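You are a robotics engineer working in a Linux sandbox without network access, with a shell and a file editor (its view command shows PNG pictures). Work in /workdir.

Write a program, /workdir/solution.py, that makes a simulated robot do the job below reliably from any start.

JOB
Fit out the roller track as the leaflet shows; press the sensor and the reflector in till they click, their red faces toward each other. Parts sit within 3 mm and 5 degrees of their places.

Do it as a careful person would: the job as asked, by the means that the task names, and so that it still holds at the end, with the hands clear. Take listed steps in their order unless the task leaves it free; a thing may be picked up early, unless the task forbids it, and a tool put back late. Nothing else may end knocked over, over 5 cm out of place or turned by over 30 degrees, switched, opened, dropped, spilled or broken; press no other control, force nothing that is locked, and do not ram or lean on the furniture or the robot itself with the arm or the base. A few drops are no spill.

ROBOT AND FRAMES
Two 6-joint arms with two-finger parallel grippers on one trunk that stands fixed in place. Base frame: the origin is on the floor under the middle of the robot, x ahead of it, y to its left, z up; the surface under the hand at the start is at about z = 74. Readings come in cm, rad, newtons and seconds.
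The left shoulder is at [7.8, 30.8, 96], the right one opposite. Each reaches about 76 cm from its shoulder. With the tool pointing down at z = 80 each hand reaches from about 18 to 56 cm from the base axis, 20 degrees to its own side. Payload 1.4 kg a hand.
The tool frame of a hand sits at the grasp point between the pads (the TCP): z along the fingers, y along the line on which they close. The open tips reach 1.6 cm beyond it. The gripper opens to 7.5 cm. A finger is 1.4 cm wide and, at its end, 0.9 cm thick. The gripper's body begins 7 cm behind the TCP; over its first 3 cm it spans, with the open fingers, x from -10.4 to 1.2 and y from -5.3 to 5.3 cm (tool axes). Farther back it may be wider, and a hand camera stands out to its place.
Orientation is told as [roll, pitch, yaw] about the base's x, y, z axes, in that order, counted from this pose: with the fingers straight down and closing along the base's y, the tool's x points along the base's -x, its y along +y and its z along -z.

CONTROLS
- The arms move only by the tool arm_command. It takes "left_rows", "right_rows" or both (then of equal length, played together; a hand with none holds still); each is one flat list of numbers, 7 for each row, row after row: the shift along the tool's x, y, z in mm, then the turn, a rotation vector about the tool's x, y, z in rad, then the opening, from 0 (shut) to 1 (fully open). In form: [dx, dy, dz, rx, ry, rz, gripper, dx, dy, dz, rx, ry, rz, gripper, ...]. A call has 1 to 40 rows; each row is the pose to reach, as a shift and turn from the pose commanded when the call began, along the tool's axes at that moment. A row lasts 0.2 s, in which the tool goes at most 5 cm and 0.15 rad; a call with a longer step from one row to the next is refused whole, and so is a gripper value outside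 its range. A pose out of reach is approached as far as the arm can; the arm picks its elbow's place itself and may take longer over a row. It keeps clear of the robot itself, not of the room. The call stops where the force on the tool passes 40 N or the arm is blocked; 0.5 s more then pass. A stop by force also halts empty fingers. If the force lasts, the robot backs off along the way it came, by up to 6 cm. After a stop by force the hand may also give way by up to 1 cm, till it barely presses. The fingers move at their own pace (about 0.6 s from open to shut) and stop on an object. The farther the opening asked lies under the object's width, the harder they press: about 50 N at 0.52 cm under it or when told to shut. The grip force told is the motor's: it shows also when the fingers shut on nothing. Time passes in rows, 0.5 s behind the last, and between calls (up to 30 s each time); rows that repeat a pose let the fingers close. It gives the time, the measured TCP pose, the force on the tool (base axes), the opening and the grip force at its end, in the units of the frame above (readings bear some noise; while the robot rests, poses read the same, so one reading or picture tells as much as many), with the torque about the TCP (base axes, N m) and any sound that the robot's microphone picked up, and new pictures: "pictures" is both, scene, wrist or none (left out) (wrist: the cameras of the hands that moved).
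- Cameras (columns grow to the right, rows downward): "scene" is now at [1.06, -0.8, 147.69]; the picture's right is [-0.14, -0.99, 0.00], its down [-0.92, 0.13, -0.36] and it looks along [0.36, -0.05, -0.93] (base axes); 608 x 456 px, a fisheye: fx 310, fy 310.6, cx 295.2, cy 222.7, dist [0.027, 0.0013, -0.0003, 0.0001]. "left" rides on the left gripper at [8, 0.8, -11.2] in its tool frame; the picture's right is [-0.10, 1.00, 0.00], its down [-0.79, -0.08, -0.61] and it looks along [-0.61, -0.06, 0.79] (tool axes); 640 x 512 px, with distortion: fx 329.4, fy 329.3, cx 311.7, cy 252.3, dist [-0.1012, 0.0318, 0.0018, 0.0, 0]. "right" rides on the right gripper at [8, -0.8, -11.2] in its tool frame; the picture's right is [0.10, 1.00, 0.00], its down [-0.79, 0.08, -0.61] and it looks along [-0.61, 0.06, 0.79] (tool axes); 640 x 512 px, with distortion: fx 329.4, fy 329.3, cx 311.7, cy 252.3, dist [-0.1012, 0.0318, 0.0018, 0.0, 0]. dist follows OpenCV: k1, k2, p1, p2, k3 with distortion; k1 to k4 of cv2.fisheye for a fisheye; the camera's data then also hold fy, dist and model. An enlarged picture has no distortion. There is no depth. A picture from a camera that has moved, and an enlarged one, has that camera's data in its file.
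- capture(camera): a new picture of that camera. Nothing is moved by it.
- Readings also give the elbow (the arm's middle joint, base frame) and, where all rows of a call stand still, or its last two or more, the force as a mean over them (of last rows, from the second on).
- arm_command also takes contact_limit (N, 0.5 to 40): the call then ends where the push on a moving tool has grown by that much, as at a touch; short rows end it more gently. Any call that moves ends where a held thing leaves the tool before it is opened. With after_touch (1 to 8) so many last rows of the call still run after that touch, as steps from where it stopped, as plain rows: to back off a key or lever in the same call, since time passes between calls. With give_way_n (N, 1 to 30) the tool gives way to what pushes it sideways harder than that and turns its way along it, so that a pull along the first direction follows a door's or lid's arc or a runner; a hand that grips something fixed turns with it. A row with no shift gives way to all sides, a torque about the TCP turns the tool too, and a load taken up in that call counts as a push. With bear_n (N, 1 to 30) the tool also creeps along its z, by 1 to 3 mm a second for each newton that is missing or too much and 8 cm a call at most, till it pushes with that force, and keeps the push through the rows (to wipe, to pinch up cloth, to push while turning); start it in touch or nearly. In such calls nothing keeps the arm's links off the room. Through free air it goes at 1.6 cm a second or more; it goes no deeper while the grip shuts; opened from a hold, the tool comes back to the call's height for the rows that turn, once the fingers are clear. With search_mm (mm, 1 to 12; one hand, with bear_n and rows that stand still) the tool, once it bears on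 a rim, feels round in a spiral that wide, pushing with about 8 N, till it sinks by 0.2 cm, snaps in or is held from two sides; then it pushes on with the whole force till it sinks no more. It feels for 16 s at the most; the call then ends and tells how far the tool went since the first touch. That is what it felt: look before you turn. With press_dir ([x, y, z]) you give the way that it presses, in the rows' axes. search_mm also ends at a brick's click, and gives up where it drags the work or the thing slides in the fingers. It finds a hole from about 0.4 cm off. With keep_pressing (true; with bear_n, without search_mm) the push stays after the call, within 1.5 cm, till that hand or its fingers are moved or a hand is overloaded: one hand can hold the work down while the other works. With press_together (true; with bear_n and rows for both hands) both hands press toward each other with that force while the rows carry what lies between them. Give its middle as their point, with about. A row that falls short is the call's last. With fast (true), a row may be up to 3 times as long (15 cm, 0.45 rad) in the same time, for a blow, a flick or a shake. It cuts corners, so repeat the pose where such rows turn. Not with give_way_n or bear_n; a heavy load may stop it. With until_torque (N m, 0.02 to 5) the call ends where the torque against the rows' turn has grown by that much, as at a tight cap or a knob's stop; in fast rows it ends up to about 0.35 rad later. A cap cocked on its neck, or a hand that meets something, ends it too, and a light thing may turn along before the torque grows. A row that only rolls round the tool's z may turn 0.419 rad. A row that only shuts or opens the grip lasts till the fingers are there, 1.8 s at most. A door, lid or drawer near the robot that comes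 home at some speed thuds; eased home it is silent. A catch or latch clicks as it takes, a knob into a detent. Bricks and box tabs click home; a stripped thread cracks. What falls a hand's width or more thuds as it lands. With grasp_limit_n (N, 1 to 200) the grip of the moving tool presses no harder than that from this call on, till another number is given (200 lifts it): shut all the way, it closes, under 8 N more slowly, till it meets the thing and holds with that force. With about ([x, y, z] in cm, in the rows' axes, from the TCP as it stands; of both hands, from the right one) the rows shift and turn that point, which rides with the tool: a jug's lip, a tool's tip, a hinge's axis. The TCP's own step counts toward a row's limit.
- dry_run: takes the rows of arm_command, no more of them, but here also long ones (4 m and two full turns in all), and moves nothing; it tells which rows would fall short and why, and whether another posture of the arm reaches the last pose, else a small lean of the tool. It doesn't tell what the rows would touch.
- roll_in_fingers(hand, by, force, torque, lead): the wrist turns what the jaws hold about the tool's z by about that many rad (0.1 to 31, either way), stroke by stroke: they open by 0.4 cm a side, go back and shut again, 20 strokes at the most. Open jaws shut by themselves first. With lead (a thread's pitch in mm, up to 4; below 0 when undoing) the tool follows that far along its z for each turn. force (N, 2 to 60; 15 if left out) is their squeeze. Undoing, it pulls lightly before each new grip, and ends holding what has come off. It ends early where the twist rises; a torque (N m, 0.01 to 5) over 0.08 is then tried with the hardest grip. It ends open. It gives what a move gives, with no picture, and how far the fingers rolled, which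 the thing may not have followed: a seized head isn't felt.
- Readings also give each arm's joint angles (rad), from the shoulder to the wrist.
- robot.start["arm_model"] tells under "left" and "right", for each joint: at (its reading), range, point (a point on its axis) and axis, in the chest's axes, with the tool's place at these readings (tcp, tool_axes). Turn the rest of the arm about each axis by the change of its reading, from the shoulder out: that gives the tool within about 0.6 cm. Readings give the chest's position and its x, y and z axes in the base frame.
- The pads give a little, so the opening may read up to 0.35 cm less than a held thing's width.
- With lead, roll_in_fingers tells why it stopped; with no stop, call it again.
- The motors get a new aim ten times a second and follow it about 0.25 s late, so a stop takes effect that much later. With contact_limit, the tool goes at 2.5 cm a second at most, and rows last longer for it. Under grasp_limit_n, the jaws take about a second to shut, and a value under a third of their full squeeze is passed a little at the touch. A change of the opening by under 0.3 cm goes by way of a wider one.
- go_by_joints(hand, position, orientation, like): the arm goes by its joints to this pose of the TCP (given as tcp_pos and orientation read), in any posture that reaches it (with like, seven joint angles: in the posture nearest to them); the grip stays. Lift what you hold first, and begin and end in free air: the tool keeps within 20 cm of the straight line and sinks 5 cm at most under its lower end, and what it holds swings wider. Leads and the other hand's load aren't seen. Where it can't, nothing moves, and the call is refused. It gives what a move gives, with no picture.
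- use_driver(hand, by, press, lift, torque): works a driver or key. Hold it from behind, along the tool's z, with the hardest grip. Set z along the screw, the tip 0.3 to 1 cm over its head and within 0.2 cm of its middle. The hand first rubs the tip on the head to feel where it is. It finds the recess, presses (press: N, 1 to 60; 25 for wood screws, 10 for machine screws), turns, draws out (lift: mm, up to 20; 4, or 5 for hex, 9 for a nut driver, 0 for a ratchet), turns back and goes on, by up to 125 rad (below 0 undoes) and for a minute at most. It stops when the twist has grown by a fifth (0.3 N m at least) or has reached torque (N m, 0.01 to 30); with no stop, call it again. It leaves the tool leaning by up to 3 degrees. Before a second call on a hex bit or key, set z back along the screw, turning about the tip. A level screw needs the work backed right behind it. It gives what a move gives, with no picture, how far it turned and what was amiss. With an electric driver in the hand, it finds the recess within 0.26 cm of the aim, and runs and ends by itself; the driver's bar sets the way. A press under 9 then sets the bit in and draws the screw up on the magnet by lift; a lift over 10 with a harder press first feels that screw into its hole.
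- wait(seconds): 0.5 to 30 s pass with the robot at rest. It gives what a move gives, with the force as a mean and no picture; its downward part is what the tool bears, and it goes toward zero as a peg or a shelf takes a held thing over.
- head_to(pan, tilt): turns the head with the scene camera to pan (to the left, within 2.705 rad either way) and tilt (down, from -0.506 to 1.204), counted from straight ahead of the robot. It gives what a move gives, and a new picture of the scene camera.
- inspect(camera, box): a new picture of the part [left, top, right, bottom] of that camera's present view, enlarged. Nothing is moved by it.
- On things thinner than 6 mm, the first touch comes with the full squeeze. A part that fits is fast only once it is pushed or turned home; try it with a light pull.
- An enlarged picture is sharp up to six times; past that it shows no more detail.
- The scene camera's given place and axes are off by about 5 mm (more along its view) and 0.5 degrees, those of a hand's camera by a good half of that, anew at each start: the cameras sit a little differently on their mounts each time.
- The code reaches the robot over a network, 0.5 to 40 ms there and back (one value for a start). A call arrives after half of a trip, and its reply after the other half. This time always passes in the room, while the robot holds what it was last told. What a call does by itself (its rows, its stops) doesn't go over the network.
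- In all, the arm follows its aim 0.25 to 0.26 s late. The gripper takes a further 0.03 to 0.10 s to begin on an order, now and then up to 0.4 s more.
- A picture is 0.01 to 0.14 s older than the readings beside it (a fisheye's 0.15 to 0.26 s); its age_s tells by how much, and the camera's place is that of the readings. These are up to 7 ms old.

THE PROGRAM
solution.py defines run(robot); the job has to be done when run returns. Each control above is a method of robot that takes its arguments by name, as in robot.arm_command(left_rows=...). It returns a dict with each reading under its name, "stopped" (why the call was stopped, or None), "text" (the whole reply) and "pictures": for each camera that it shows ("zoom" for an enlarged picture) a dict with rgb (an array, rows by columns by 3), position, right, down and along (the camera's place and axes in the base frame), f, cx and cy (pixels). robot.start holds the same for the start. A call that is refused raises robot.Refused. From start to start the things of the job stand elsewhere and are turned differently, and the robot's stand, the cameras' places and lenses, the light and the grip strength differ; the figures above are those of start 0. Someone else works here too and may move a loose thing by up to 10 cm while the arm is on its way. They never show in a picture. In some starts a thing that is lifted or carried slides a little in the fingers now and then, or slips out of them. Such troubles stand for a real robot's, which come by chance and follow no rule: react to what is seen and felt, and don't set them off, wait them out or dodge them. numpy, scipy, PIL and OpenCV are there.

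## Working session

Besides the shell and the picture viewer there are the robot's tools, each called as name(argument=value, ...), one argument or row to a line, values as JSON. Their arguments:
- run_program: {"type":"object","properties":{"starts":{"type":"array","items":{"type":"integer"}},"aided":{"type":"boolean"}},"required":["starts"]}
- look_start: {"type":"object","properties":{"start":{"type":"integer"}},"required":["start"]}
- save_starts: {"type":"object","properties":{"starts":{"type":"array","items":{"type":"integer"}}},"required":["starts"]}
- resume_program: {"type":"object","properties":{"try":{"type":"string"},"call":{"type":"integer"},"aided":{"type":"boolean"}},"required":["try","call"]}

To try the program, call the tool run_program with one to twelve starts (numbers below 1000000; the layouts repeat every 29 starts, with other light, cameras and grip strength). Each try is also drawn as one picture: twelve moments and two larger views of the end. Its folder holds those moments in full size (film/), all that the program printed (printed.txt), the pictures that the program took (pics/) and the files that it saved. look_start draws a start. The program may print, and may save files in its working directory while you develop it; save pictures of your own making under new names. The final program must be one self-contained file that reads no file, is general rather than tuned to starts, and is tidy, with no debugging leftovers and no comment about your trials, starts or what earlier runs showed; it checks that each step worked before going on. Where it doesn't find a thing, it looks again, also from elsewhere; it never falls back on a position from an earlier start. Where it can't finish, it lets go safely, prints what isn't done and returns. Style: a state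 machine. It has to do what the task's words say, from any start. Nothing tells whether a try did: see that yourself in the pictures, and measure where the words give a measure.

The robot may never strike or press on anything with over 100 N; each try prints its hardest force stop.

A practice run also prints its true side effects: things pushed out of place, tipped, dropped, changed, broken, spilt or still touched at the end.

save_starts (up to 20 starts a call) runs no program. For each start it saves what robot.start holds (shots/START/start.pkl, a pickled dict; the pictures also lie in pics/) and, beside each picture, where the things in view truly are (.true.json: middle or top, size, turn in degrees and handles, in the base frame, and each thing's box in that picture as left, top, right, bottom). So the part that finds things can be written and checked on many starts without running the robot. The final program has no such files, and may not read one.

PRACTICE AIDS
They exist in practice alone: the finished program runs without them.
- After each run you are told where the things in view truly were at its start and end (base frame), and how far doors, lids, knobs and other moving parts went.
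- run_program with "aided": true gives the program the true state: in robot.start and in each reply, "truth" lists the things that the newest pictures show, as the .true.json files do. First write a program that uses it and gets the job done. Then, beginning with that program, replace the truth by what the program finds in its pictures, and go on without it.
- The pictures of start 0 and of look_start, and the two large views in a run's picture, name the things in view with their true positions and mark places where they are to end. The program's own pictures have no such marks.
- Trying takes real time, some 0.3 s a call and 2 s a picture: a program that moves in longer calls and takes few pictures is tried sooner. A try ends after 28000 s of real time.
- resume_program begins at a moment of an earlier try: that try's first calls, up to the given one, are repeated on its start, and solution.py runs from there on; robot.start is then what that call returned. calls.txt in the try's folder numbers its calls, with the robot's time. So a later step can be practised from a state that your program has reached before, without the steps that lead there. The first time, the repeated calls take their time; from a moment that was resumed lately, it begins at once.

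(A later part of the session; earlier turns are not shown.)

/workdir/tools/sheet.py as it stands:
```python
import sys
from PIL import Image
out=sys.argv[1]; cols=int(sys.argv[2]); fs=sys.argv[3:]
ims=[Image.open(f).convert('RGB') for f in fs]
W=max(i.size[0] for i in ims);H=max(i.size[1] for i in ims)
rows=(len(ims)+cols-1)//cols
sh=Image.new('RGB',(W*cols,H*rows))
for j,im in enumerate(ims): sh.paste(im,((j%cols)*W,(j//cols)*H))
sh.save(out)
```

View /workdir/pics/a.png

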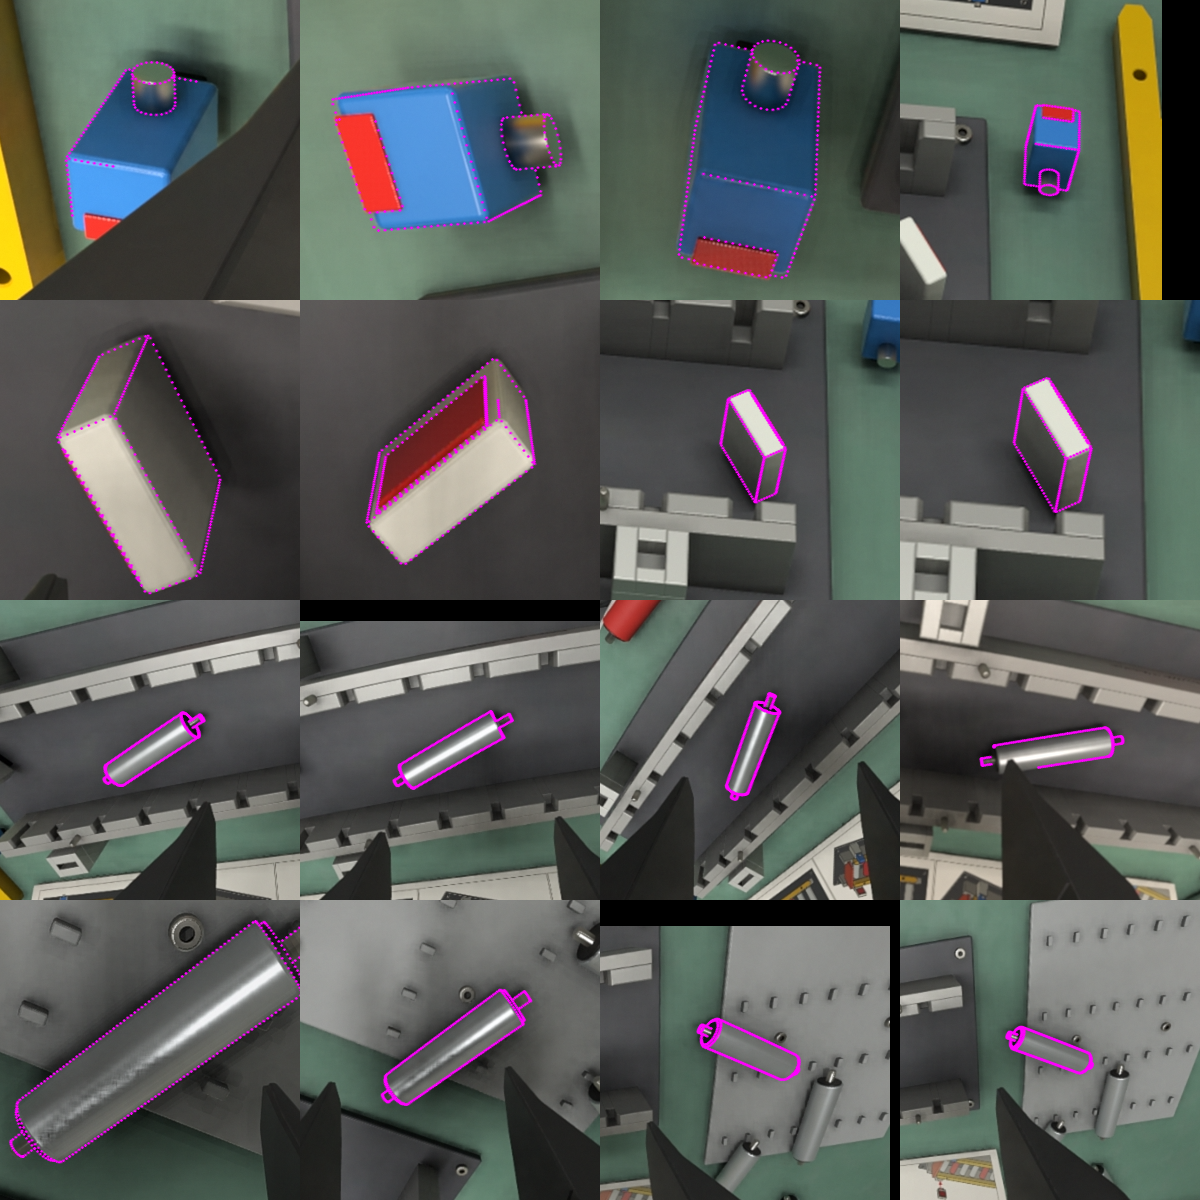

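```bash
cd /workdir; ls; ls dev runs shots; wc -l dev/*.py
```

```text
dev
pics
runs
shots
solution.py
start0
tools
dev:
__pycache__
ba.py
ba2.pkl
base.py
cal3.pkl
exp1.py
fit0.py
poses0.pkl
util.py

runs:
002_start1
003_start1
004_start1
005_start1
006_start1
007_start3
008_start1
009_start3
010_start3

shots:
0
1
10
11
12
13
14
2
3
4
5
6
7
8
9
   41 dev/ba.py
   63 dev/base.py
   16 dev/exp1.py
  159 dev/fit0.py
   58 dev/util.py
  337 total
```

```bash
cd /workdir; cat dev/base.py dev/util.py dev/fit0.py
```

```text
import numpy as np, cv2, pickle
from scipy.spatial.transform import Rotation as Rot
R0=np.diag([-1.,1,-1])
def rv(v): return cv2.Rodrigues(np.asarray(v,float))[0]
def logr(R): return Rot.from_matrix(R).as_rotvec()
def T(R=None,p=None):
    M=np.eye(4)
    if R is not None: M[:3,:3]=R
    if p is not None: M[:3,3]=p
    return M
def inv(M): return T(M[:3,:3].T,-M[:3,:3].T@M[:3,3])
def rpy(o): return Rot.from_euler('xyz',o).as_matrix()@R0
def torpy(R): return Rot.from_matrix(R@R0).as_euler('xyz')
def readpose(r,h): return T(rpy(r[h+'_orientation']),r[h+'_tcp_pos'])
def campose(p): return T(np.array([p['right'],p['down'],p['along']]).T,p['position'])
class Kin:
    def __init__(s,start,h):
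        m=start['arm_model'][h]; k=[0,1,3,4,5,6]
        C=T(np.array(start['chest axes']).T,start['chest position'])
        s.at=np.array(m['at'])[k]; s.rng=np.array(m['range'])[k]
        s.pt=np.array(m['point'])[k]@C[:3,:3].T+C[:3,3]
        s.ax=np.array(m['axis'])[k]@C[:3,:3].T; s.ax/=np.linalg.norm(s.ax,axis=1)[:,None]
        s.M=C@T(Rot.from_matrix(np.array(m['tool_axes']).T).as_matrix(),m['tcp'])
    def fk(s,q,full=False):
        G=np.eye(4);P=[];A=[]
        for i in range(6):
            P.append(G[:3,:3]@s.pt[i]+G[:3,3]);A.append(G[:3,:3]@s.ax[i])
            R=rv(s.ax[i]*(q[i]-s.at[i])); G=G@T(R,s.pt[i]-R@s.pt[i])
        M=G@s.M
        if not full: return M
        P=np.array(P);A=np.array(A)
        return M,np.vstack([np.cross(A,M[:3,3]-P).T,A.T]),P,A
    def ik(s,M,q):
        q=np.array(q,float)
        for it in range(60):
            F,J,_,_=s.fk(q,True)
            e=np.r_[M[:3,3]-F[:3,3],20*logr(M[:3,:3]@F[:3,:3].T)]
            if np.abs(e).max()<1e-3: return q
            J=J*np.array([1,1,1,20,20,20])[:,None]
            d=np.linalg.solve(J.T@J+0.5*np.eye(6),J.T@e)
            q=np.clip(q+d*min(1,0.4/np.abs(d).max()),s.rng[:,0],s.rng[:,1])
        return None
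def joints(r,h): return np.array(r[h+'_joint angles'])[[0,1,3,4,5,6]]
class Rec:
    def __init__(s,robot): s.robot=robot; s.log=[('start',{},robot.start)]
    def __getattr__(s,n):
        f=getattr(s.robot,n)
        def g(**k):
            r=f(**k); s.log.append((n,k,r)); return r
        return g
    def save(s): pickle.dump(s.log,open('log.pkl','wb'))
class Arm:
    def __init__(s,rb,h,start):
        s.rb=rb;s.h=h;s.r=start;s.cmd=readpose(start,h);s.g=1.0;s.kin=Kin(start,h)
    def pose(s): return readpose(s.r,s.h)
    def go(s,M,g=None,step=3.0,hold=1,**kw):
        D=inv(s.cmd)@M; w=logr(D[:3,:3]); p=D[:3,3]
        n=int(max(1,np.ceil(np.linalg.norm(p)/step),np.ceil(np.linalg.norm(w)/0.12)))
        if g is not None: s.g=g
        rows=[]
        for i in list(range(1,n+1))+[n]*hold: rows+=list(p*10*i/n)+list(w*i/n)+[s.g]
        s.r=s.rb.arm_command(**{s.h+'_rows':[float(x) for x in rows]},**kw); s.cmd=M.copy()
        return s.r
import sys; sys.path.insert(0,'/workdir/dev')
import json,glob,numpy as np,cv2,pickle
from base import *
np.set_printoptions(precision=3,suppress=True,linewidth=160)
def loadpic(fn):
    p=json.load(open(fn.replace('.png','.json'))); p['rgb']=cv2.imread(fn)[:,:,::-1].copy(); return p
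def proj(p,X,C=None):
    C=campose(p) if C is None else C
    Y=(np.asarray(X,float)-C[:3,3])@C[:3,:3]
    x,y=Y[...,0]/Y[...,2],Y[...,1]/Y[...,2]
    m=p.get('model'); r2=x*x+y*y
    if m=='fisheye':
        k=p['dist']; r=np.sqrt(r2)+1e-12; t=np.arctan2(r*np.abs(Y[...,2]),Y[...,2]); s=t*(1+k[0]*t**2+k[1]*t**4+k[2]*t**6+k[3]*t**8)/r; x,y=x*s,y*s
    elif m=='radial':
        k=p['dist']; s=1+k[0]*r2+k[1]*r2*r2+k[4]*r2**3
        x,y=x*s+2*k[2]*x*y+k[3]*(r2+2*x*x),y*s+k[2]*(r2+2*y*y)+2*k[3]*x*y
    return np.stack([p['f']*x+p['cx'],p.get('fy',p['f'])*y+p['cy']],-1)
def ray(p,uv,C=None):
    C=campose(p) if C is None else C
    uv=np.asarray(uv,float).reshape(-1,1,2); K=np.array([[p['f'],0,p['cx']],[0,p.get('fy',p['f']),p['cy']],[0,0,1]])
    m=p.get('model')
    if m=='fisheye': n=cv2.fisheye.undistortPoints(uv,K,np.array(p['dist'],float))
    elif m=='radial': n=cv2.undistortPointsIter(uv,K,np.array(p['dist'],float),None,None,(3,40,1e-9))
    else: n=cv2.undistortPoints(uv,K,None)
    return np.c_[n.reshape(-1,2),np.ones(len(n))]@C[:3,:3].T
def onz(p,uv,z,C=None):
    C=campose(p) if C is None else C
    d=ray(p,uv,C); return C[:3,3]+d*((z-C[2,3])/d[:,2:])
def ortho(p,z,x0,x1,y0,y1,s,C=None):
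    xs=np.arange(x1,x0,-1/s); ys=np.arange(y1,y0,-1/s)
    X=np.stack(np.broadcast_arrays(xs[:,None],ys[None],z),-1)
    uv=proj(p,X,C).astype(np.float32)
    return cv2.remap(p['rgb'],uv[...,0],uv[...,1],cv2.INTER_CUBIC)
def save(fn,rgb): cv2.imwrite('/workdir/pics/'+fn,np.ascontiguousarray(rgb[:,:,::-1]))
def crop(rgb,x0,y0,x1,y1,s,grid=0):
    im=cv2.resize(rgb[y0:y1,x0:x1],None,fx=s,fy=s,interpolation=cv2.INTER_CUBIC)
    if grid:
        for x in range((x0//grid+1)*grid,x1,grid):
            X=int((x-x0+.5)*s); cv2.line(im,(X,0),(X,8),(255,255,0)); cv2.putText(im,str(x),(X-12,20),0,0.35,(255,255,0))
        for y in range((y0//grid+1)*grid,y1,grid):
            Y=int((y-y0+.5)*s); cv2.line(im,(0,Y),(8,Y),(255,255,0)); cv2.putText(im,str(y),(10,Y+4),0,0.35,(255,255,0))
    return im
class Rig:
    def __init__(s,robot):
        s.rb=Rec(robot); s.L=Arm(s.rb,'left',robot.start); s.R=Arm(s.rb,'right',robot.start)
        s.cam={c:robot.start['pictures'][c] for c in ['left','right','scene']}
        s.mount={h:inv(readpose(robot.start,h))@campose(s.cam[h]) for h in ['left','right']}
    def head(s,pan,tilt):
        s.cam['scene']=s.rb.head_to(pan=pan,tilt=tilt)['pictures']['scene']
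    def zoom(s,c,X,half):
        C=None if c=='scene' else (s.L if c=='left' else s.R).pose()@s.mount[c]
        u,v=proj(s.cam[c],np.array(X,float),C); H,W=s.cam[c]['rgb'].shape[:2]
        u=np.clip(u,half,W-half); v=np.clip(v,half,H-half)
        r=s.rb.inspect(camera=c,box=[int(u-half),int(v-half),int(u+half),int(v+half)]); return r['pictures']['zoom']
    def go(s,a,p,o,**k):
        M=T(rpy(o),p); q=a.kin.ik(M,joints(a.r,a.h))
        if q is None: print('unreachable',p,o); return
        r=a.go(M,**k); print(a.h,p,o,r[a.h+'_tcp_pos'],r['stopped']); return r
from util import *
from scipy.spatial import ConvexHull
class Solid:
    def __init__(s,V):
        s.V=V=np.asarray(V,float); H=ConvexHull(V)
        s.planes=H.equations[np.unique(np.round(H.equations,5),axis=0,return_index=True)[1]]
        E=[]
        for i,tri in enumerate(H.simplices):
            for k,j in enumerate(H.neighbors[i]):
                n1,n2=H.equations[i,:3],H.equations[j,:3]
                if j>i and n1@n2<0.9999:
                    a,b=sorted(np.delete(tri,k)); E.append((a,b,n1,n2))
        s.E=E
    def inside(s,P,m=0): return (P@s.planes[:,:3].T+s.planes[:,3]).max(-1)<m
    def hides(s,c,P,m=-0.03):
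        a=s.planes[:,:3]@c+s.planes[:,3]-m; b=P@s.planes[:,:3].T+s.planes[:,3]-m
        t=a/np.where(np.abs(a-b)<1e-9,1e-9,a-b)
        t0=np.where((a>0)&(b<=0),t,0).max(1); t1=np.where((a<=0)&(b>0),t,1).min(1)
        return (t0<t1)&~((a>0)&(b>0)).any(1)
def box(x0,x1,y0,y1,z0,z1): return [[x,y,z] for x in(x0,x1) for y in(y0,y1) for z in(z0,z1)]
def disc(x,y,z,r,n=16): return [[x+r*np.cos(a),y+r*np.sin(a),z] for a in np.arange(n)*2*np.pi/n]
class Shape:
    def __init__(s,Vs,ds=0.4):
        s.solids=[Solid(V) for V in Vs]; rows=[]; off=0
        for k,so in enumerate(s.solids):
            for a,b,n1,n2 in so.E:
                A,B=so.V[a],so.V[b]; L=np.linalg.norm(B-A); n=max(1,int(round(L/ds)))
                for t in (np.arange(n)+.5)/n: rows.append(np.r_[A+(B-A)*t,(B-A)/L,n1,n2,off+a,off+b,t,k,min(1,L/ds)])
            off+=len(so.V)
        r=np.array(rows); P,n1,n2=r[:,:3],r[:,6:9],r[:,9:12]
        def ins(Q):
            o=np.zeros(len(Q),bool)
            for k,so in enumerate(s.solids): o|=so.inside(Q)&(r[:,15]!=k)
            return o
        a,b,c=ins(P+.02*(n1-n2)),ins(P+.02*(n2-n1)),ins(P+.02*(n1+n2))
        r=r[(~a&~b&~c)|((a^b)&c)]
        s.P,s.t,s.n1,s.n2=r[:,:3],r[:,3:6],r[:,6:9],r[:,9:12]
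        s.ia,s.ib,s.tt,s.k,s.w=r[:,12].astype(int),r[:,13].astype(int),r[:,14],r[:,15].astype(int),r[:,16]
        s.sharp=(s.n1*s.n2).sum(1)<0.85
    def visible(s,c):
        d=c-s.P; d/=np.linalg.norm(d,axis=1)[:,None]; a=(s.n1*d).sum(1); b=(s.n2*d).sum(1)
        i=np.nonzero(((a>0)^(b>0))|((a>0.15)&(b>0.15)&s.sharp))[0]
        for so in s.solids: i=i[~so.hides(c,s.P[i])]
        return i
def prep(p):
    if 'img' not in p: p['img']=cv2.GaussianBlur(np.sqrt(p['rgb'].astype(np.float32)+8)*16,(0,0),0.7)
    return p['img']
def normals(p,C,P,t):
    uv=proj(p,P,C); d=proj(p,P+0.02*t,C)-uv; d/=np.linalg.norm(d,axis=1)[:,None]+1e-9
    return uv,np.c_[-d[:,1],d[:,0]]
def inview(p,C,P,m=4):
    Y=(P-C[:3,3])@C[:3,:3]; uv=proj(p,P,C); H,W=p['rgb'].shape[:2]
    ok=(Y[:,2]>1)&(np.hypot(Y[:,0],Y[:,1])<1.6*Y[:,2])&(uv[:,0]>m)&(uv[:,1]>m)&(uv[:,0]<W-1-m)&(uv[:,1]<H-1-m)
    if 'mask' in p: ok[ok]=p['mask'][uv[ok,1].astype(int),uv[ok,0].astype(int)]==0
    return ok
def edges(p,uv,n,R):
    img=prep(p); k=np.arange(-R-1,R+1.01,0.5); t=np.c_[n[:,1],-n[:,0]]; prof=0
    for o in(-1.5,0,1.5):
        Q=(uv[:,None]+k[None,:,None]*n[:,None]+o*t[:,None]).astype(np.float32)
        prof=prof+cv2.remap(img,Q[...,0],Q[...,1],cv2.INTER_CUBIC,borderMode=cv2.BORDER_REPLICATE)/3
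    g=np.sqrt(((prof[:,2:]-prof[:,:-2])**2).mean(-1)); k=k[1:-1]
    pk=(g[:,1:-1]>=g[:,:-2])&(g[:,1:-1]>g[:,2:])
    sc=np.where(pk,np.sqrt(g[:,1:-1])*np.exp(-0.5*(k[1:-1]/(0.6*R))**2),0); j=sc.argmax(1)+1; i=np.arange(len(j))
    a,b,c=g[i,j-1],g[i,j],g[i,j+1]
    return k[j]+0.25*(a-c)/np.minimum(a-2*b+c,-1e-6)*(sc.max(1)>0),np.where(sc.max(1)>0,b,0)
def bump(C,x): return C@T(rv(x[3:]),x[:3])
def field(p,sig):
    img=prep(p); gx=cv2.Sobel(img,-1,1,0)/8; gy=cv2.Sobel(img,-1,0,1)/8
    a=(gx*gx-gy*gy).mean(-1); b=(2*gx*gy).mean(-1); m=(gx*gx+gy*gy).mean(-1)
    F=np.dstack([a,b])/(m+9)[...,None]
    if 'mask' in p: F[p['mask']>0]=0
    return cv2.GaussianBlur(F,(0,0),sig)
def coarse(p,C,sh,amax=7,da=0.6):
    i=sh.visible(C[:3,3]); i=i[((sh.P[i]-C[:3,3])@C[:3,2]>2)&(sh.w[i]>.9)]; i=i[::max(1,len(i)//500)]
    P=sh.P[i]; uv,n=normals(p,C,P,sh.t[i]); o=np.c_[n[:,0]**2-n[:,1]**2,2*n[:,0]*n[:,1]]
    F=field(p,p['f']*np.radians(da)*0.6); best=(-1e9,)
    g=np.radians(np.arange(-amax,amax+.01,da))
    for rz in g[::2]:
      for rx in g:
        Cs=[bump(C,np.r_[0,0,0,rx,ry,rz]) for ry in g]; Q=np.array([proj(p,P,c) for c in Cs]).astype(np.float32)
        s=(cv2.remap(F,Q[...,0],Q[...,1],cv2.INTER_LINEAR)*o).sum((1,2)); j=s.argmax()
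        if s[j]>best[0]: best=(s[j],Cs[j])
    return best[1]
def assoc(p,C,sh,R):
    i=sh.visible(C[:3,3]); i=i[inview(p,C,sh.P[i])]
    uv,n=normals(p,C,sh.P[i],sh.t[i]); d,g=edges(p,uv,n,R); ok=g>2
    return i[ok],(uv+d[:,None]*n)[ok],n[ok],(sh.w[i]*g*g/(g*g+25))[ok]
def refine(p,C,sh,Rs=(12,8,6,4,3,2,2),prior=None):
    C0=C
    for R in Rs:
        i,e,n,w=assoc(p,C,sh,R)
        for it in range(3):
            f=lambda x:((proj(p,sh.P[i],bump(C,x))-e)*n).sum(1)
            r=f(np.zeros(6)); J=np.array([(f(x*1e-4)-r)/1e-4 for x in np.eye(6)]).T
            W=w/(1+(r/(R*0.25))**2); D=inv(C0)@C; x0=np.r_[D[:3,3],logr(D[:3,:3])]; Pm=np.diag(1/np.array([1,1,1,.1,.1,.1])**2)*R*R
            C=bump(C,-np.linalg.solve(J.T@(W[:,None]*J)+Pm,J.T@(W*r)+Pm@x0))
    return C,np.median(np.abs(r)),len(i)
def draw(p,C,sh,s=1,im=None,col=(255,0,255)):
    if im is None: im=cv2.resize(p['rgb'],None,fx=s,fy=s,interpolation=cv2.INTER_CUBIC)
    i=sh.visible(C[:3,3]); i=i[inview(p,C,sh.P[i])]
    for u,v in (proj(p,sh.P[i],C)+.5)*s-.5: cv2.circle(im,(int(u*16),int(v*16)),12,col,-1,cv2.LINE_AA,4)
    return im
TP=dict(px=8.8,py=18.4,pz=0.8,xo=5.9,xm=5.1,xi=4.3,zt=5.5,ye0=16.6,ye1=-16.6,y0=13.4,nw=0.35,nd=1.0,ch=0.2,chx=0.15,chz=0.2,ys=-14.3,sw=0.5,sd=2.5,
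  pinx=5.1,piny0=11.4,piny1=-8.6,pinr=0.28,pinz1=6.2,pinz2=6.6,pinr2=0.13,
  sx=-7.2,sy=-10.6,sxw=1.25,syw=1.35,sz=6.0,shx=0.65,shy=0.55,shd=0.9,rx=7.2,ry=-10.6,rxw=1.1,ryw=1.4,rz=6.5,rhx=0.35,rhy=0.9,rhd=0.9,bx=7.7,by=17.3,br=0.43,bz=1.15)
def trackV(q):
    g=type('o',(),q); V=[box(-g.px,g.px,-g.py,g.py,0,g.pz)]
    cuts=[(g.y0-4*k,g.nw,g.nd) for k in range(7)]+[(g.ys,g.sw,g.sd)]
    for s in(-1,1):
        V.append(box(s*g.xm,s*g.xo,g.ye1,g.ye0,g.pz,g.zt))
        hi=[g.ye0]+[y-w for y,w,d in cuts]; lo=[y+w for y,w,d in cuts]+[g.ye1]
        for k,(a,b) in enumerate(zip(lo,hi)):
            V.append(box(s*g.xi,s*g.xm,a,b,g.pz,g.zt-g.chz)+[[x,y,g.zt] for x in(s*(g.xi+g.chx),s*g.xm) for y in(a+g.ch*(k<8),b-g.ch*(k>0))])
        for y,w,d in cuts: V.append(box(s*g.xi,s*g.xm,y-w,y+w,g.pz,g.zt-d))
        for y in(g.piny0,g.piny1): V.append(disc(s*g.pinx,y,g.zt,g.pinr)+disc(s*g.pinx,y,g.pinz1,g.pinr)+disc(s*g.pinx,y,g.pinz2,g.pinr2))
        for y in(-g.by,g.by): V.append(disc(s*g.bx,y,g.pz,g.br)+disc(s*g.bx,y,g.bz,g.br))
    for x,y,a,b,z,hx,hy,hd in[(g.sx,g.sy,g.sxw,g.syw,g.sz,g.shx,g.shy,g.shd),(g.rx,g.ry,g.rxw,g.ryw,g.rz,g.rhx,g.rhy,g.rhd)]:
        V+=[box(x-a,x+a,y-b,y-hy,g.pz,z),box(x-a,x+a,y+hy,y+b,g.pz,z),box(x-a,x-hx,y-hy,y+hy,g.pz,z),box(x+hx,x+a,y-hy,y+hy,g.pz,z),box(x-hx,x+hx,y-hy,y+hy,g.pz,z-hd)]
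    return V
def darkmask(p):
    m=np.zeros((512,640),np.uint8)
    for poly in [[(228,205),(236,225),(238,400),(320,395),(320,360),(414,350),(394,195),(404,192),(575,365),(500,470),(500,512),(150,512),(150,445),(80,360)],[(222,200),(230,225),(215,365),(308,365),(308,405),(388,405),(390,210),(400,210),(545,365),(480,470),(480,512),(120,512),(55,375)]][p['hand']=='right':][:1]:
        cv2.fillPoly(m,[np.array(poly)],1)
    return cv2.dilate(m,np.ones((17,17),np.uint8))
def trackV2():
    V=[box(-8.77,8.77,-18.26,18.26,0,.8)]
    cuts=[(13.3-4*k,.36,1.33) for k in range(7)]+[(-14.3,.455,2.75)]
    for s in(-1,1):
        V.append(box(s*5.24,s*5.99,-16.3,16.3,.8,5.5))
        hi=[16.3]+[y-w for y,w,d in cuts]; lo=[y+w for y,w,d in cuts]+[-16.3]
        for k,(a,b) in enumerate(zip(lo,hi)):
            V.append(box(s*4.41,s*5.24,a,b,.8,5.28)+box(s*4.41,s*5.24,a+.18*(k<8),b-.18*(k>0),5.4,5.5))
        for y,w,d in cuts: V.append(box(s*4.41,s*5.24,y-w,y+w,.8,5.5-d))
        for y in(11.3,-8.7): V.append(disc(s*5.2,y,5.5,.245)+disc(s*5.2,y,6.48,.245)+disc(s*5.2,y,6.68,.1))
        for y in(-17.1,17.1): V.append(disc(s*7.6,y,.8,.42)+disc(s*7.6,y,1.17,.42))
    for a,b,x,hx,hy in[(-8.49,-6.11,-7.4,.55,.56),(6.29,8.5,7.4,.28,.955)]:
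        y=-10.7;z=6.2;w=1.39
        V+=[box(a,b,y-w,y-hy,.8,z),box(a,b,y+hy,y+w,.8,z),box(a,x-hx,y-hy,y+hy,.8,z),box(x+hx,b,y-hy,y+hy,.8,z),box(x-hx,x+hx,y-hy,y+hy,.8,z-1.1)]
    return V
def quality(p,C,sh):
    i=sh.visible(C[:3,3]); i=i[inview(p,C,sh.P[i])]
    uv,n=normals(p,C,sh.P[i],sh.t[i]); d,g=edges(p,uv,n,3); w=sh.w[i]
    return (w*np.exp(-.5*(d/.6)**2)*g*g/(g*g+36)).sum()/(w.sum()+50)
def multi(p,C,sh,amax=8,da=0.8,K=8):
    i=sh.visible(C[:3,3]); i=i[inview(p,C,sh.P[i])&(sh.w[i]>.9)]; i=i[::max(1,len(i)//400)]
    P=sh.P[i]; uv,n=normals(p,C,P,sh.t[i]); o=np.c_[n[:,0]**2-n[:,1]**2,2*n[:,0]*n[:,1]]
    F=field(p,p['f']*np.radians(da)*0.6); cand=[]
    g=np.radians(np.arange(-amax,amax+.01,da))
    for rz in g[::2]:
      for rx in g:
        Cs=[bump(C,np.r_[0,0,0,rx,ry,rz]) for ry in g]; Q=np.array([proj(p,P,c) for c in Cs]).astype(np.float32)
        s=(cv2.remap(F,Q[...,0],Q[...,1],cv2.INTER_LINEAR)*o).sum((1,2))
        cand+=[(a,np.array([rx,ry,rz/2]),c) for a,ry,c in zip(s,g,Cs)]
    cand.sort(key=lambda t:-t[0]); top=[]
    for c in cand:
        if all(np.linalg.norm(c[1]-t[1])>np.radians(1.7) for t in top): top.append(c)
        if len(top)==K: break
    res=[refine(p,t[2],sh,(14,10,8,6,4,3,3,2,2,2)) for t in top]; qs=[quality(p,r[0],sh) for r in res]
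    return res[int(np.argmax(qs))]+(np.round(qs,2),)
```

View /workdir/start0/pics/000_scene.png

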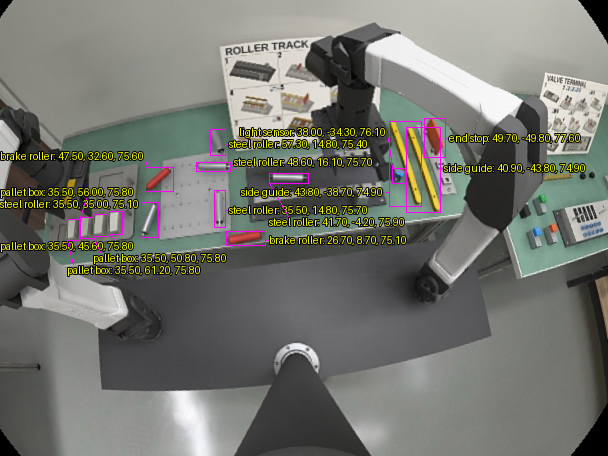

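```bash
cd /workdir; ls pics | head -100; ls shots/3 shots/3/*; cat shots/3/pics/000_scene.true.json | head -c 2500; ls runs/004_start1/pics runs/005_start1/pics runs/006_start1/pics| head -120
```

```text
a.png
b.png
sheet0.png
sheet1.png
sheet2.png
shots/3/start.pkl

shots/3:
pics
start.pkl

shots/3/pics:
000_left.json
000_left.png
000_left.true.json
000_right.json
000_right.png
000_right.true.json
000_scene.json
000_scene.png
000_scene.true.json
{"time_s": 0.0, "things": [{"name": "steel roller", "centre": [34.9, 2.8, 75.9], "size": [2.2, 10.2, 2.2], "yaw": 15.0, "tilt": 0, "foot_top_z": [74.8, 77.0], "box": [248, 276, 287, 294]}, {"name": "steel roller", "centre": [31.1, 43.1, 75.6], "size": [2.2, 10.2, 2.2], "yaw": -176.0, "tilt": 7, "foot_top_z": [73.9, 77.3], "box": [105, 295, 137, 311]}, {"name": "brake roller", "centre": [28.9, 19.3, 75.1], "size": [2.2, 10.2, 2.2], "yaw": -72.0, "tilt": 22, "foot_top_z": [73.7, 76.5], "box": [196, 293, 212, 330]}, {"name": "steel roller", "centre": [30.5, 34.4, 75.7], "size": [2.2, 10.2, 2.2], "yaw": -90.0, "tilt": 0, "foot_top_z": [74.6, 76.8], "box": [140, 286, 156, 324]}, {"name": "steel roller", "centre": [42.1, 41.6, 75.7], "size": [2.2, 10.2, 2.2], "yaw": -172.0, "tilt": 0, "foot_top_z": [74.6, 76.8], "box": [115, 262, 138, 273]}, {"name": "brake roller", "centre": [48.5, 15.9, 75.1], "size": [2.2, 10.2, 2.2], "yaw": 174.0, "tilt": 144, "foot_top_z": [73.6, 76.6], "box": [206, 239, 238, 249]}, {"name": "side guide", "centre": [41.6, -26.5, 74.9], "size": [28.0, 1.6, 1.8], "yaw": 0.0, "tilt": 0, "foot_top_z": [74.0, 75.8], "box": [359, 213, 389, 306]}, {"name": "side guide", "centre": [45.9, -32.1, 74.9], "size": [28.0, 1.6, 1.8], "yaw": -172.0, "tilt": 0, "foot_top_z": [74.0, 75.8], "box": [369, 201, 410, 287]}, {"name":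 "end stop", "centre": [44.7, -39.8, 77.6], "size": [0.8, 10.2, 6.0], "yaw": -90.0, "tilt": 0, "foot_top_z": [74.6, 80.6], "box": [408, 217, 426, 258]}, {"name": "light sensor", "centre": [52.5, -45.5, 76.1], "size": [2.0, 2.9, 4.3], "yaw": -74.0, "tilt": 0, "foot_top_z": [74.0, 78.3], "box": [419, 210, 430, 221]}, {"name": "reflector", "centre": [28.3, -45.2, 76.4], "size": [3.0, 1.1, 4.9], "yaw": -80.0, "tilt": 0, "foot_top_z": [74.0, 78.9], "box": [441, 283, 457, 295]}, {"name": "blanking block", "centre": [18.5, -65.0, 75.7], "size": [2.2, 5.4, 3.4], "yaw": -90.0, "tilt": 0, "foot_top_z": [74.0, 77.4]}, {"name": "solenoid valve", "centre": [28.5, -69.0, 76.3], "size": [2.2, 5.4, 4.6], "yaw": -90.0, "tilt": 0, "foot_top_z": [74.0, 78.6], "box": [502, 267, 517, 291]}, {"name": "solenoid valve", "centre": [8.5, -65.0, 76.3], "size": [2.2, 5.4, 4.6], "yaw": -90.0, "tilt": 0, "foot_top_z": [74.0, 78.6], "box": [514, 336, 533, 357]}, {"name": "solenoid valve", "centre": [18.5, -73.0, 76.3], "size": [2.2, 5.4, 4.6], "yaw": -90.0, "tilt": 0, "foot_top_z": [74.0, 78.6]}, {"name": "leaflet", "centre": [59.2, -1.8, 87.3], "size": [42.0, 19.3,runs/004_start1/pics:
000_left.json
000_left.png
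000_right.json
000_right.png
000_scene.json
000_scene.png
001_scene.json
001_scene.png
002_zoom.json
002_zoom.png
003_zoom.json
003_zoom.png
004_zoom.json
004_zoom.png
005_zoom.json
005_zoom.png
006_zoom.json
006_zoom.png
007_zoom.json
007_zoom.png
008_zoom.json
008_zoom.png
009_zoom.json
009_zoom.png
010_zoom.json
010_zoom.png
011_zoom.json
011_zoom.png
012_zoom.json
012_zoom.png
013_zoom.json
013_zoom.png
014_zoom.json
014_zoom.png
015_zoom.json
015_zoom.png
016_zoom.json
016_zoom.png

runs/005_start1/pics:
000_left.json
000_left.png
000_right.json
000_right.png
000_scene.json
000_scene.png
001_left.json
001_left.png
002_left.json
002_left.png
003_left.json
003_left.png
005_left.json
005_left.png
006_left.json
006_left.png
007_left.json
007_left.png
009_left.json
009_left.png
010_left.json
010_left.png

runs/006_start1/pics:
000_left.json
000_left.png
000_right.json
000_right.png
000_scene.json
000_scene.png
001_scene.json
001_scene.png
003_left.json
003_left.png
004_zoom.json
004_zoom.png
005_zoom.json
005_zoom.png
006_left.json
006_left.png
008_zoom.json
008_zoom.png
009_zoom.json
009_zoom.png
011_left.json
011_left.png
012_zoom.json
012_zoom.png
016_right.json
016_right.png
017_zoom.json
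017_zoom.png
018_zoom.json
018_zoom.png
019_zoom.json
019_zoom.png
020_zoom.json
020_zoom.png
021_right.json
021_right.png
023_zoom.json
023_zoom.png
024_zoom.json
024_zoom.png
025_zoom.json
025_zoom.png
026_zoom.json
026_zoom.png
027_right.json
027_right.png
028_zoom.json
028_zoom.png
029_zoom.json
029_zoom.png
031_right.json
031_right.png
033_zoom.json
033_zoom.png
034_zoom.json
```

```bash
cd /workdir; python tools/sheet.py pics/a.png 3 runs/004_start1/pics/001_scene.png runs/004_start1/pics/00[2-6]_zoom.png; python tools/sheet.py pics/b.png 3 runs/006_start1/pics/003_left.png runs/006_start1/pics/006_left.png runs/006_start1/pics/011_left.png runs/006_start1/pics/016_right.png runs/006_start1/pics/021_right.png runs/006_start1/pics/027_right.png; cat solution.py; cat dev/exp1.py
```

```text
import sys; sys.path.insert(0,'/workdir/dev')
from util import *
def run(robot):
    g=Rig(robot); a=g.L; rng=np.random.default_rng(0); D=[]
    def rows(Ms,**k):
        out=[]
        for M in Ms:
            E=inv(a.cmd)@M; out+=list(E[:3,3]*10)+list(logr(E[:3,:3]))+[1]
        a.r=g.rb.arm_command(left_rows=[float(x) for x in out],**k); a.cmd=Ms[-1]
    def err(M): P=a.pose(); return np.r_[P[:3,3]-M[:3,3],np.degrees(logr(P[:3,:3]@M[:3,:3].T))]
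    try:
        g.go(a,[42,12,95],[0,-.1,0]); B=T(rpy([0,-.1,0]),[42,12,86]); a.go(B)
        for mode in ['dither1','dither2','dither3','iter','down','downslow']:
            E=[]
            for i in range(14):
                M=T(rv(rng.normal(0,.01,3))@B[:3,:3],B[:3,3]+rng.normal(0,.3,3)); q=a.kin.ik(M,joints(a.r,'left'))
                if mode.startswith('dither'):
                    amp={'dither1':[1,-.8,.6,-.45,.3,-.15,0],'dither2':[.7,.7,-.55,-.55,.4,.4,-.25,-.25,.1,.1,0],'dither3':[.6,-.6,.6,-.6,.6,-.6,.5,-.5,.4,-.4,.3,-.3,.2,-.2,0]}[mode]
                    rows([a.kin.fk(q+np.radians(x)*np.array([.7,1,1,1,1,1])) for x in amp]); E.append(err(M))
                elif mode=='iter':
                    rows([M]); e=[err(M)]
                    for k in range(4):
                        c=a.cmd.copy(); c[:3,3]-=0.8*e[-1][:3]; c[:3,:3]=rv(-0.6*np.radians(e[-1][3:]))@c[:3,:3]; rows([c]); e.append(err(M))
                    E.append(np.ravel(e))
                else:
                    up=lambda h:T(M[:3,:3],M[:3,3]+[0,0,h])
                    rows([up(3)]); rows([up(h) for h in np.linspace(3,1,5)[1:]]); e=[err(up(1))]
                    for h0,h1 in[(1,.5),(.5,0),(0,-.5)]:
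                        rows([up(h) for h in np.linspace(h0,h1,2 if mode=='down' else 6)[1:]]); e.append(err(up(h1)))
                    E.append(np.ravel(e))
            E=np.array(E); print(mode,'mean\n',E.mean(0).reshape(-1,6),'sd\n',E.std(0).reshape(-1,6)); D.append(E)
    finally: pickle.dump(D,open('D.pkl','wb'))
def run(robot):
    import os; print(os.getcwd(), os.listdir('.'), os.path.exists('/workdir/dev'))
    rb=Rec(robot); np.set_printoptions(precision=3,suppress=True,linewidth=150)
    L=Arm(rb,'left',robot.start); R=Arm(rb,'right',robot.start)
    def rep(a,tag):
        P=a.pose(); qc=a.kin.ik(a.cmd,joints(a.r,a.h))
        print(tag,'cmd',a.cmd[:3,3],'err',P[:3,3]-a.cmd[:3,3],np.degrees(logr(P[:3,:3]@a.cmd[:3,:3].T)),'dq',None if qc is None else np.degrees(joints(a.r,a.h)-qc),'F',a.r[a.h+'_contact_force'],a.r['stopped'])
    r=L.go(T(R0,[40,20,95]),pictures='wrist'); rep(L,'a'); print(r['text'])
    for p,o in [([45,18,90],[0,0,0]),([45,8,90],[0,0,0]),([42,0,92],[0,0,0]),([42,8,92],[0,0,-0.7]),([45,12,90],[0,0,-1.5]),([45,10,90],[0,0,0.3]),([45,14,87],[0,0,0])]:
        L.go(T(rpy(o),p),pictures='wrist'); rep(L,'b')
    for ax in range(3):
        for sg in [1]*5+[-1]*8:
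            M=L.cmd.copy(); M[ax,3]+=0.15*sg*(1 if ax<2 else 1)
            L.go(M,hold=0); rep(L,'s%d'%ax)
    rb.wait(seconds=3); L.r=rb.log[-1][2]; rep(L,'w')
    rb.save()
```

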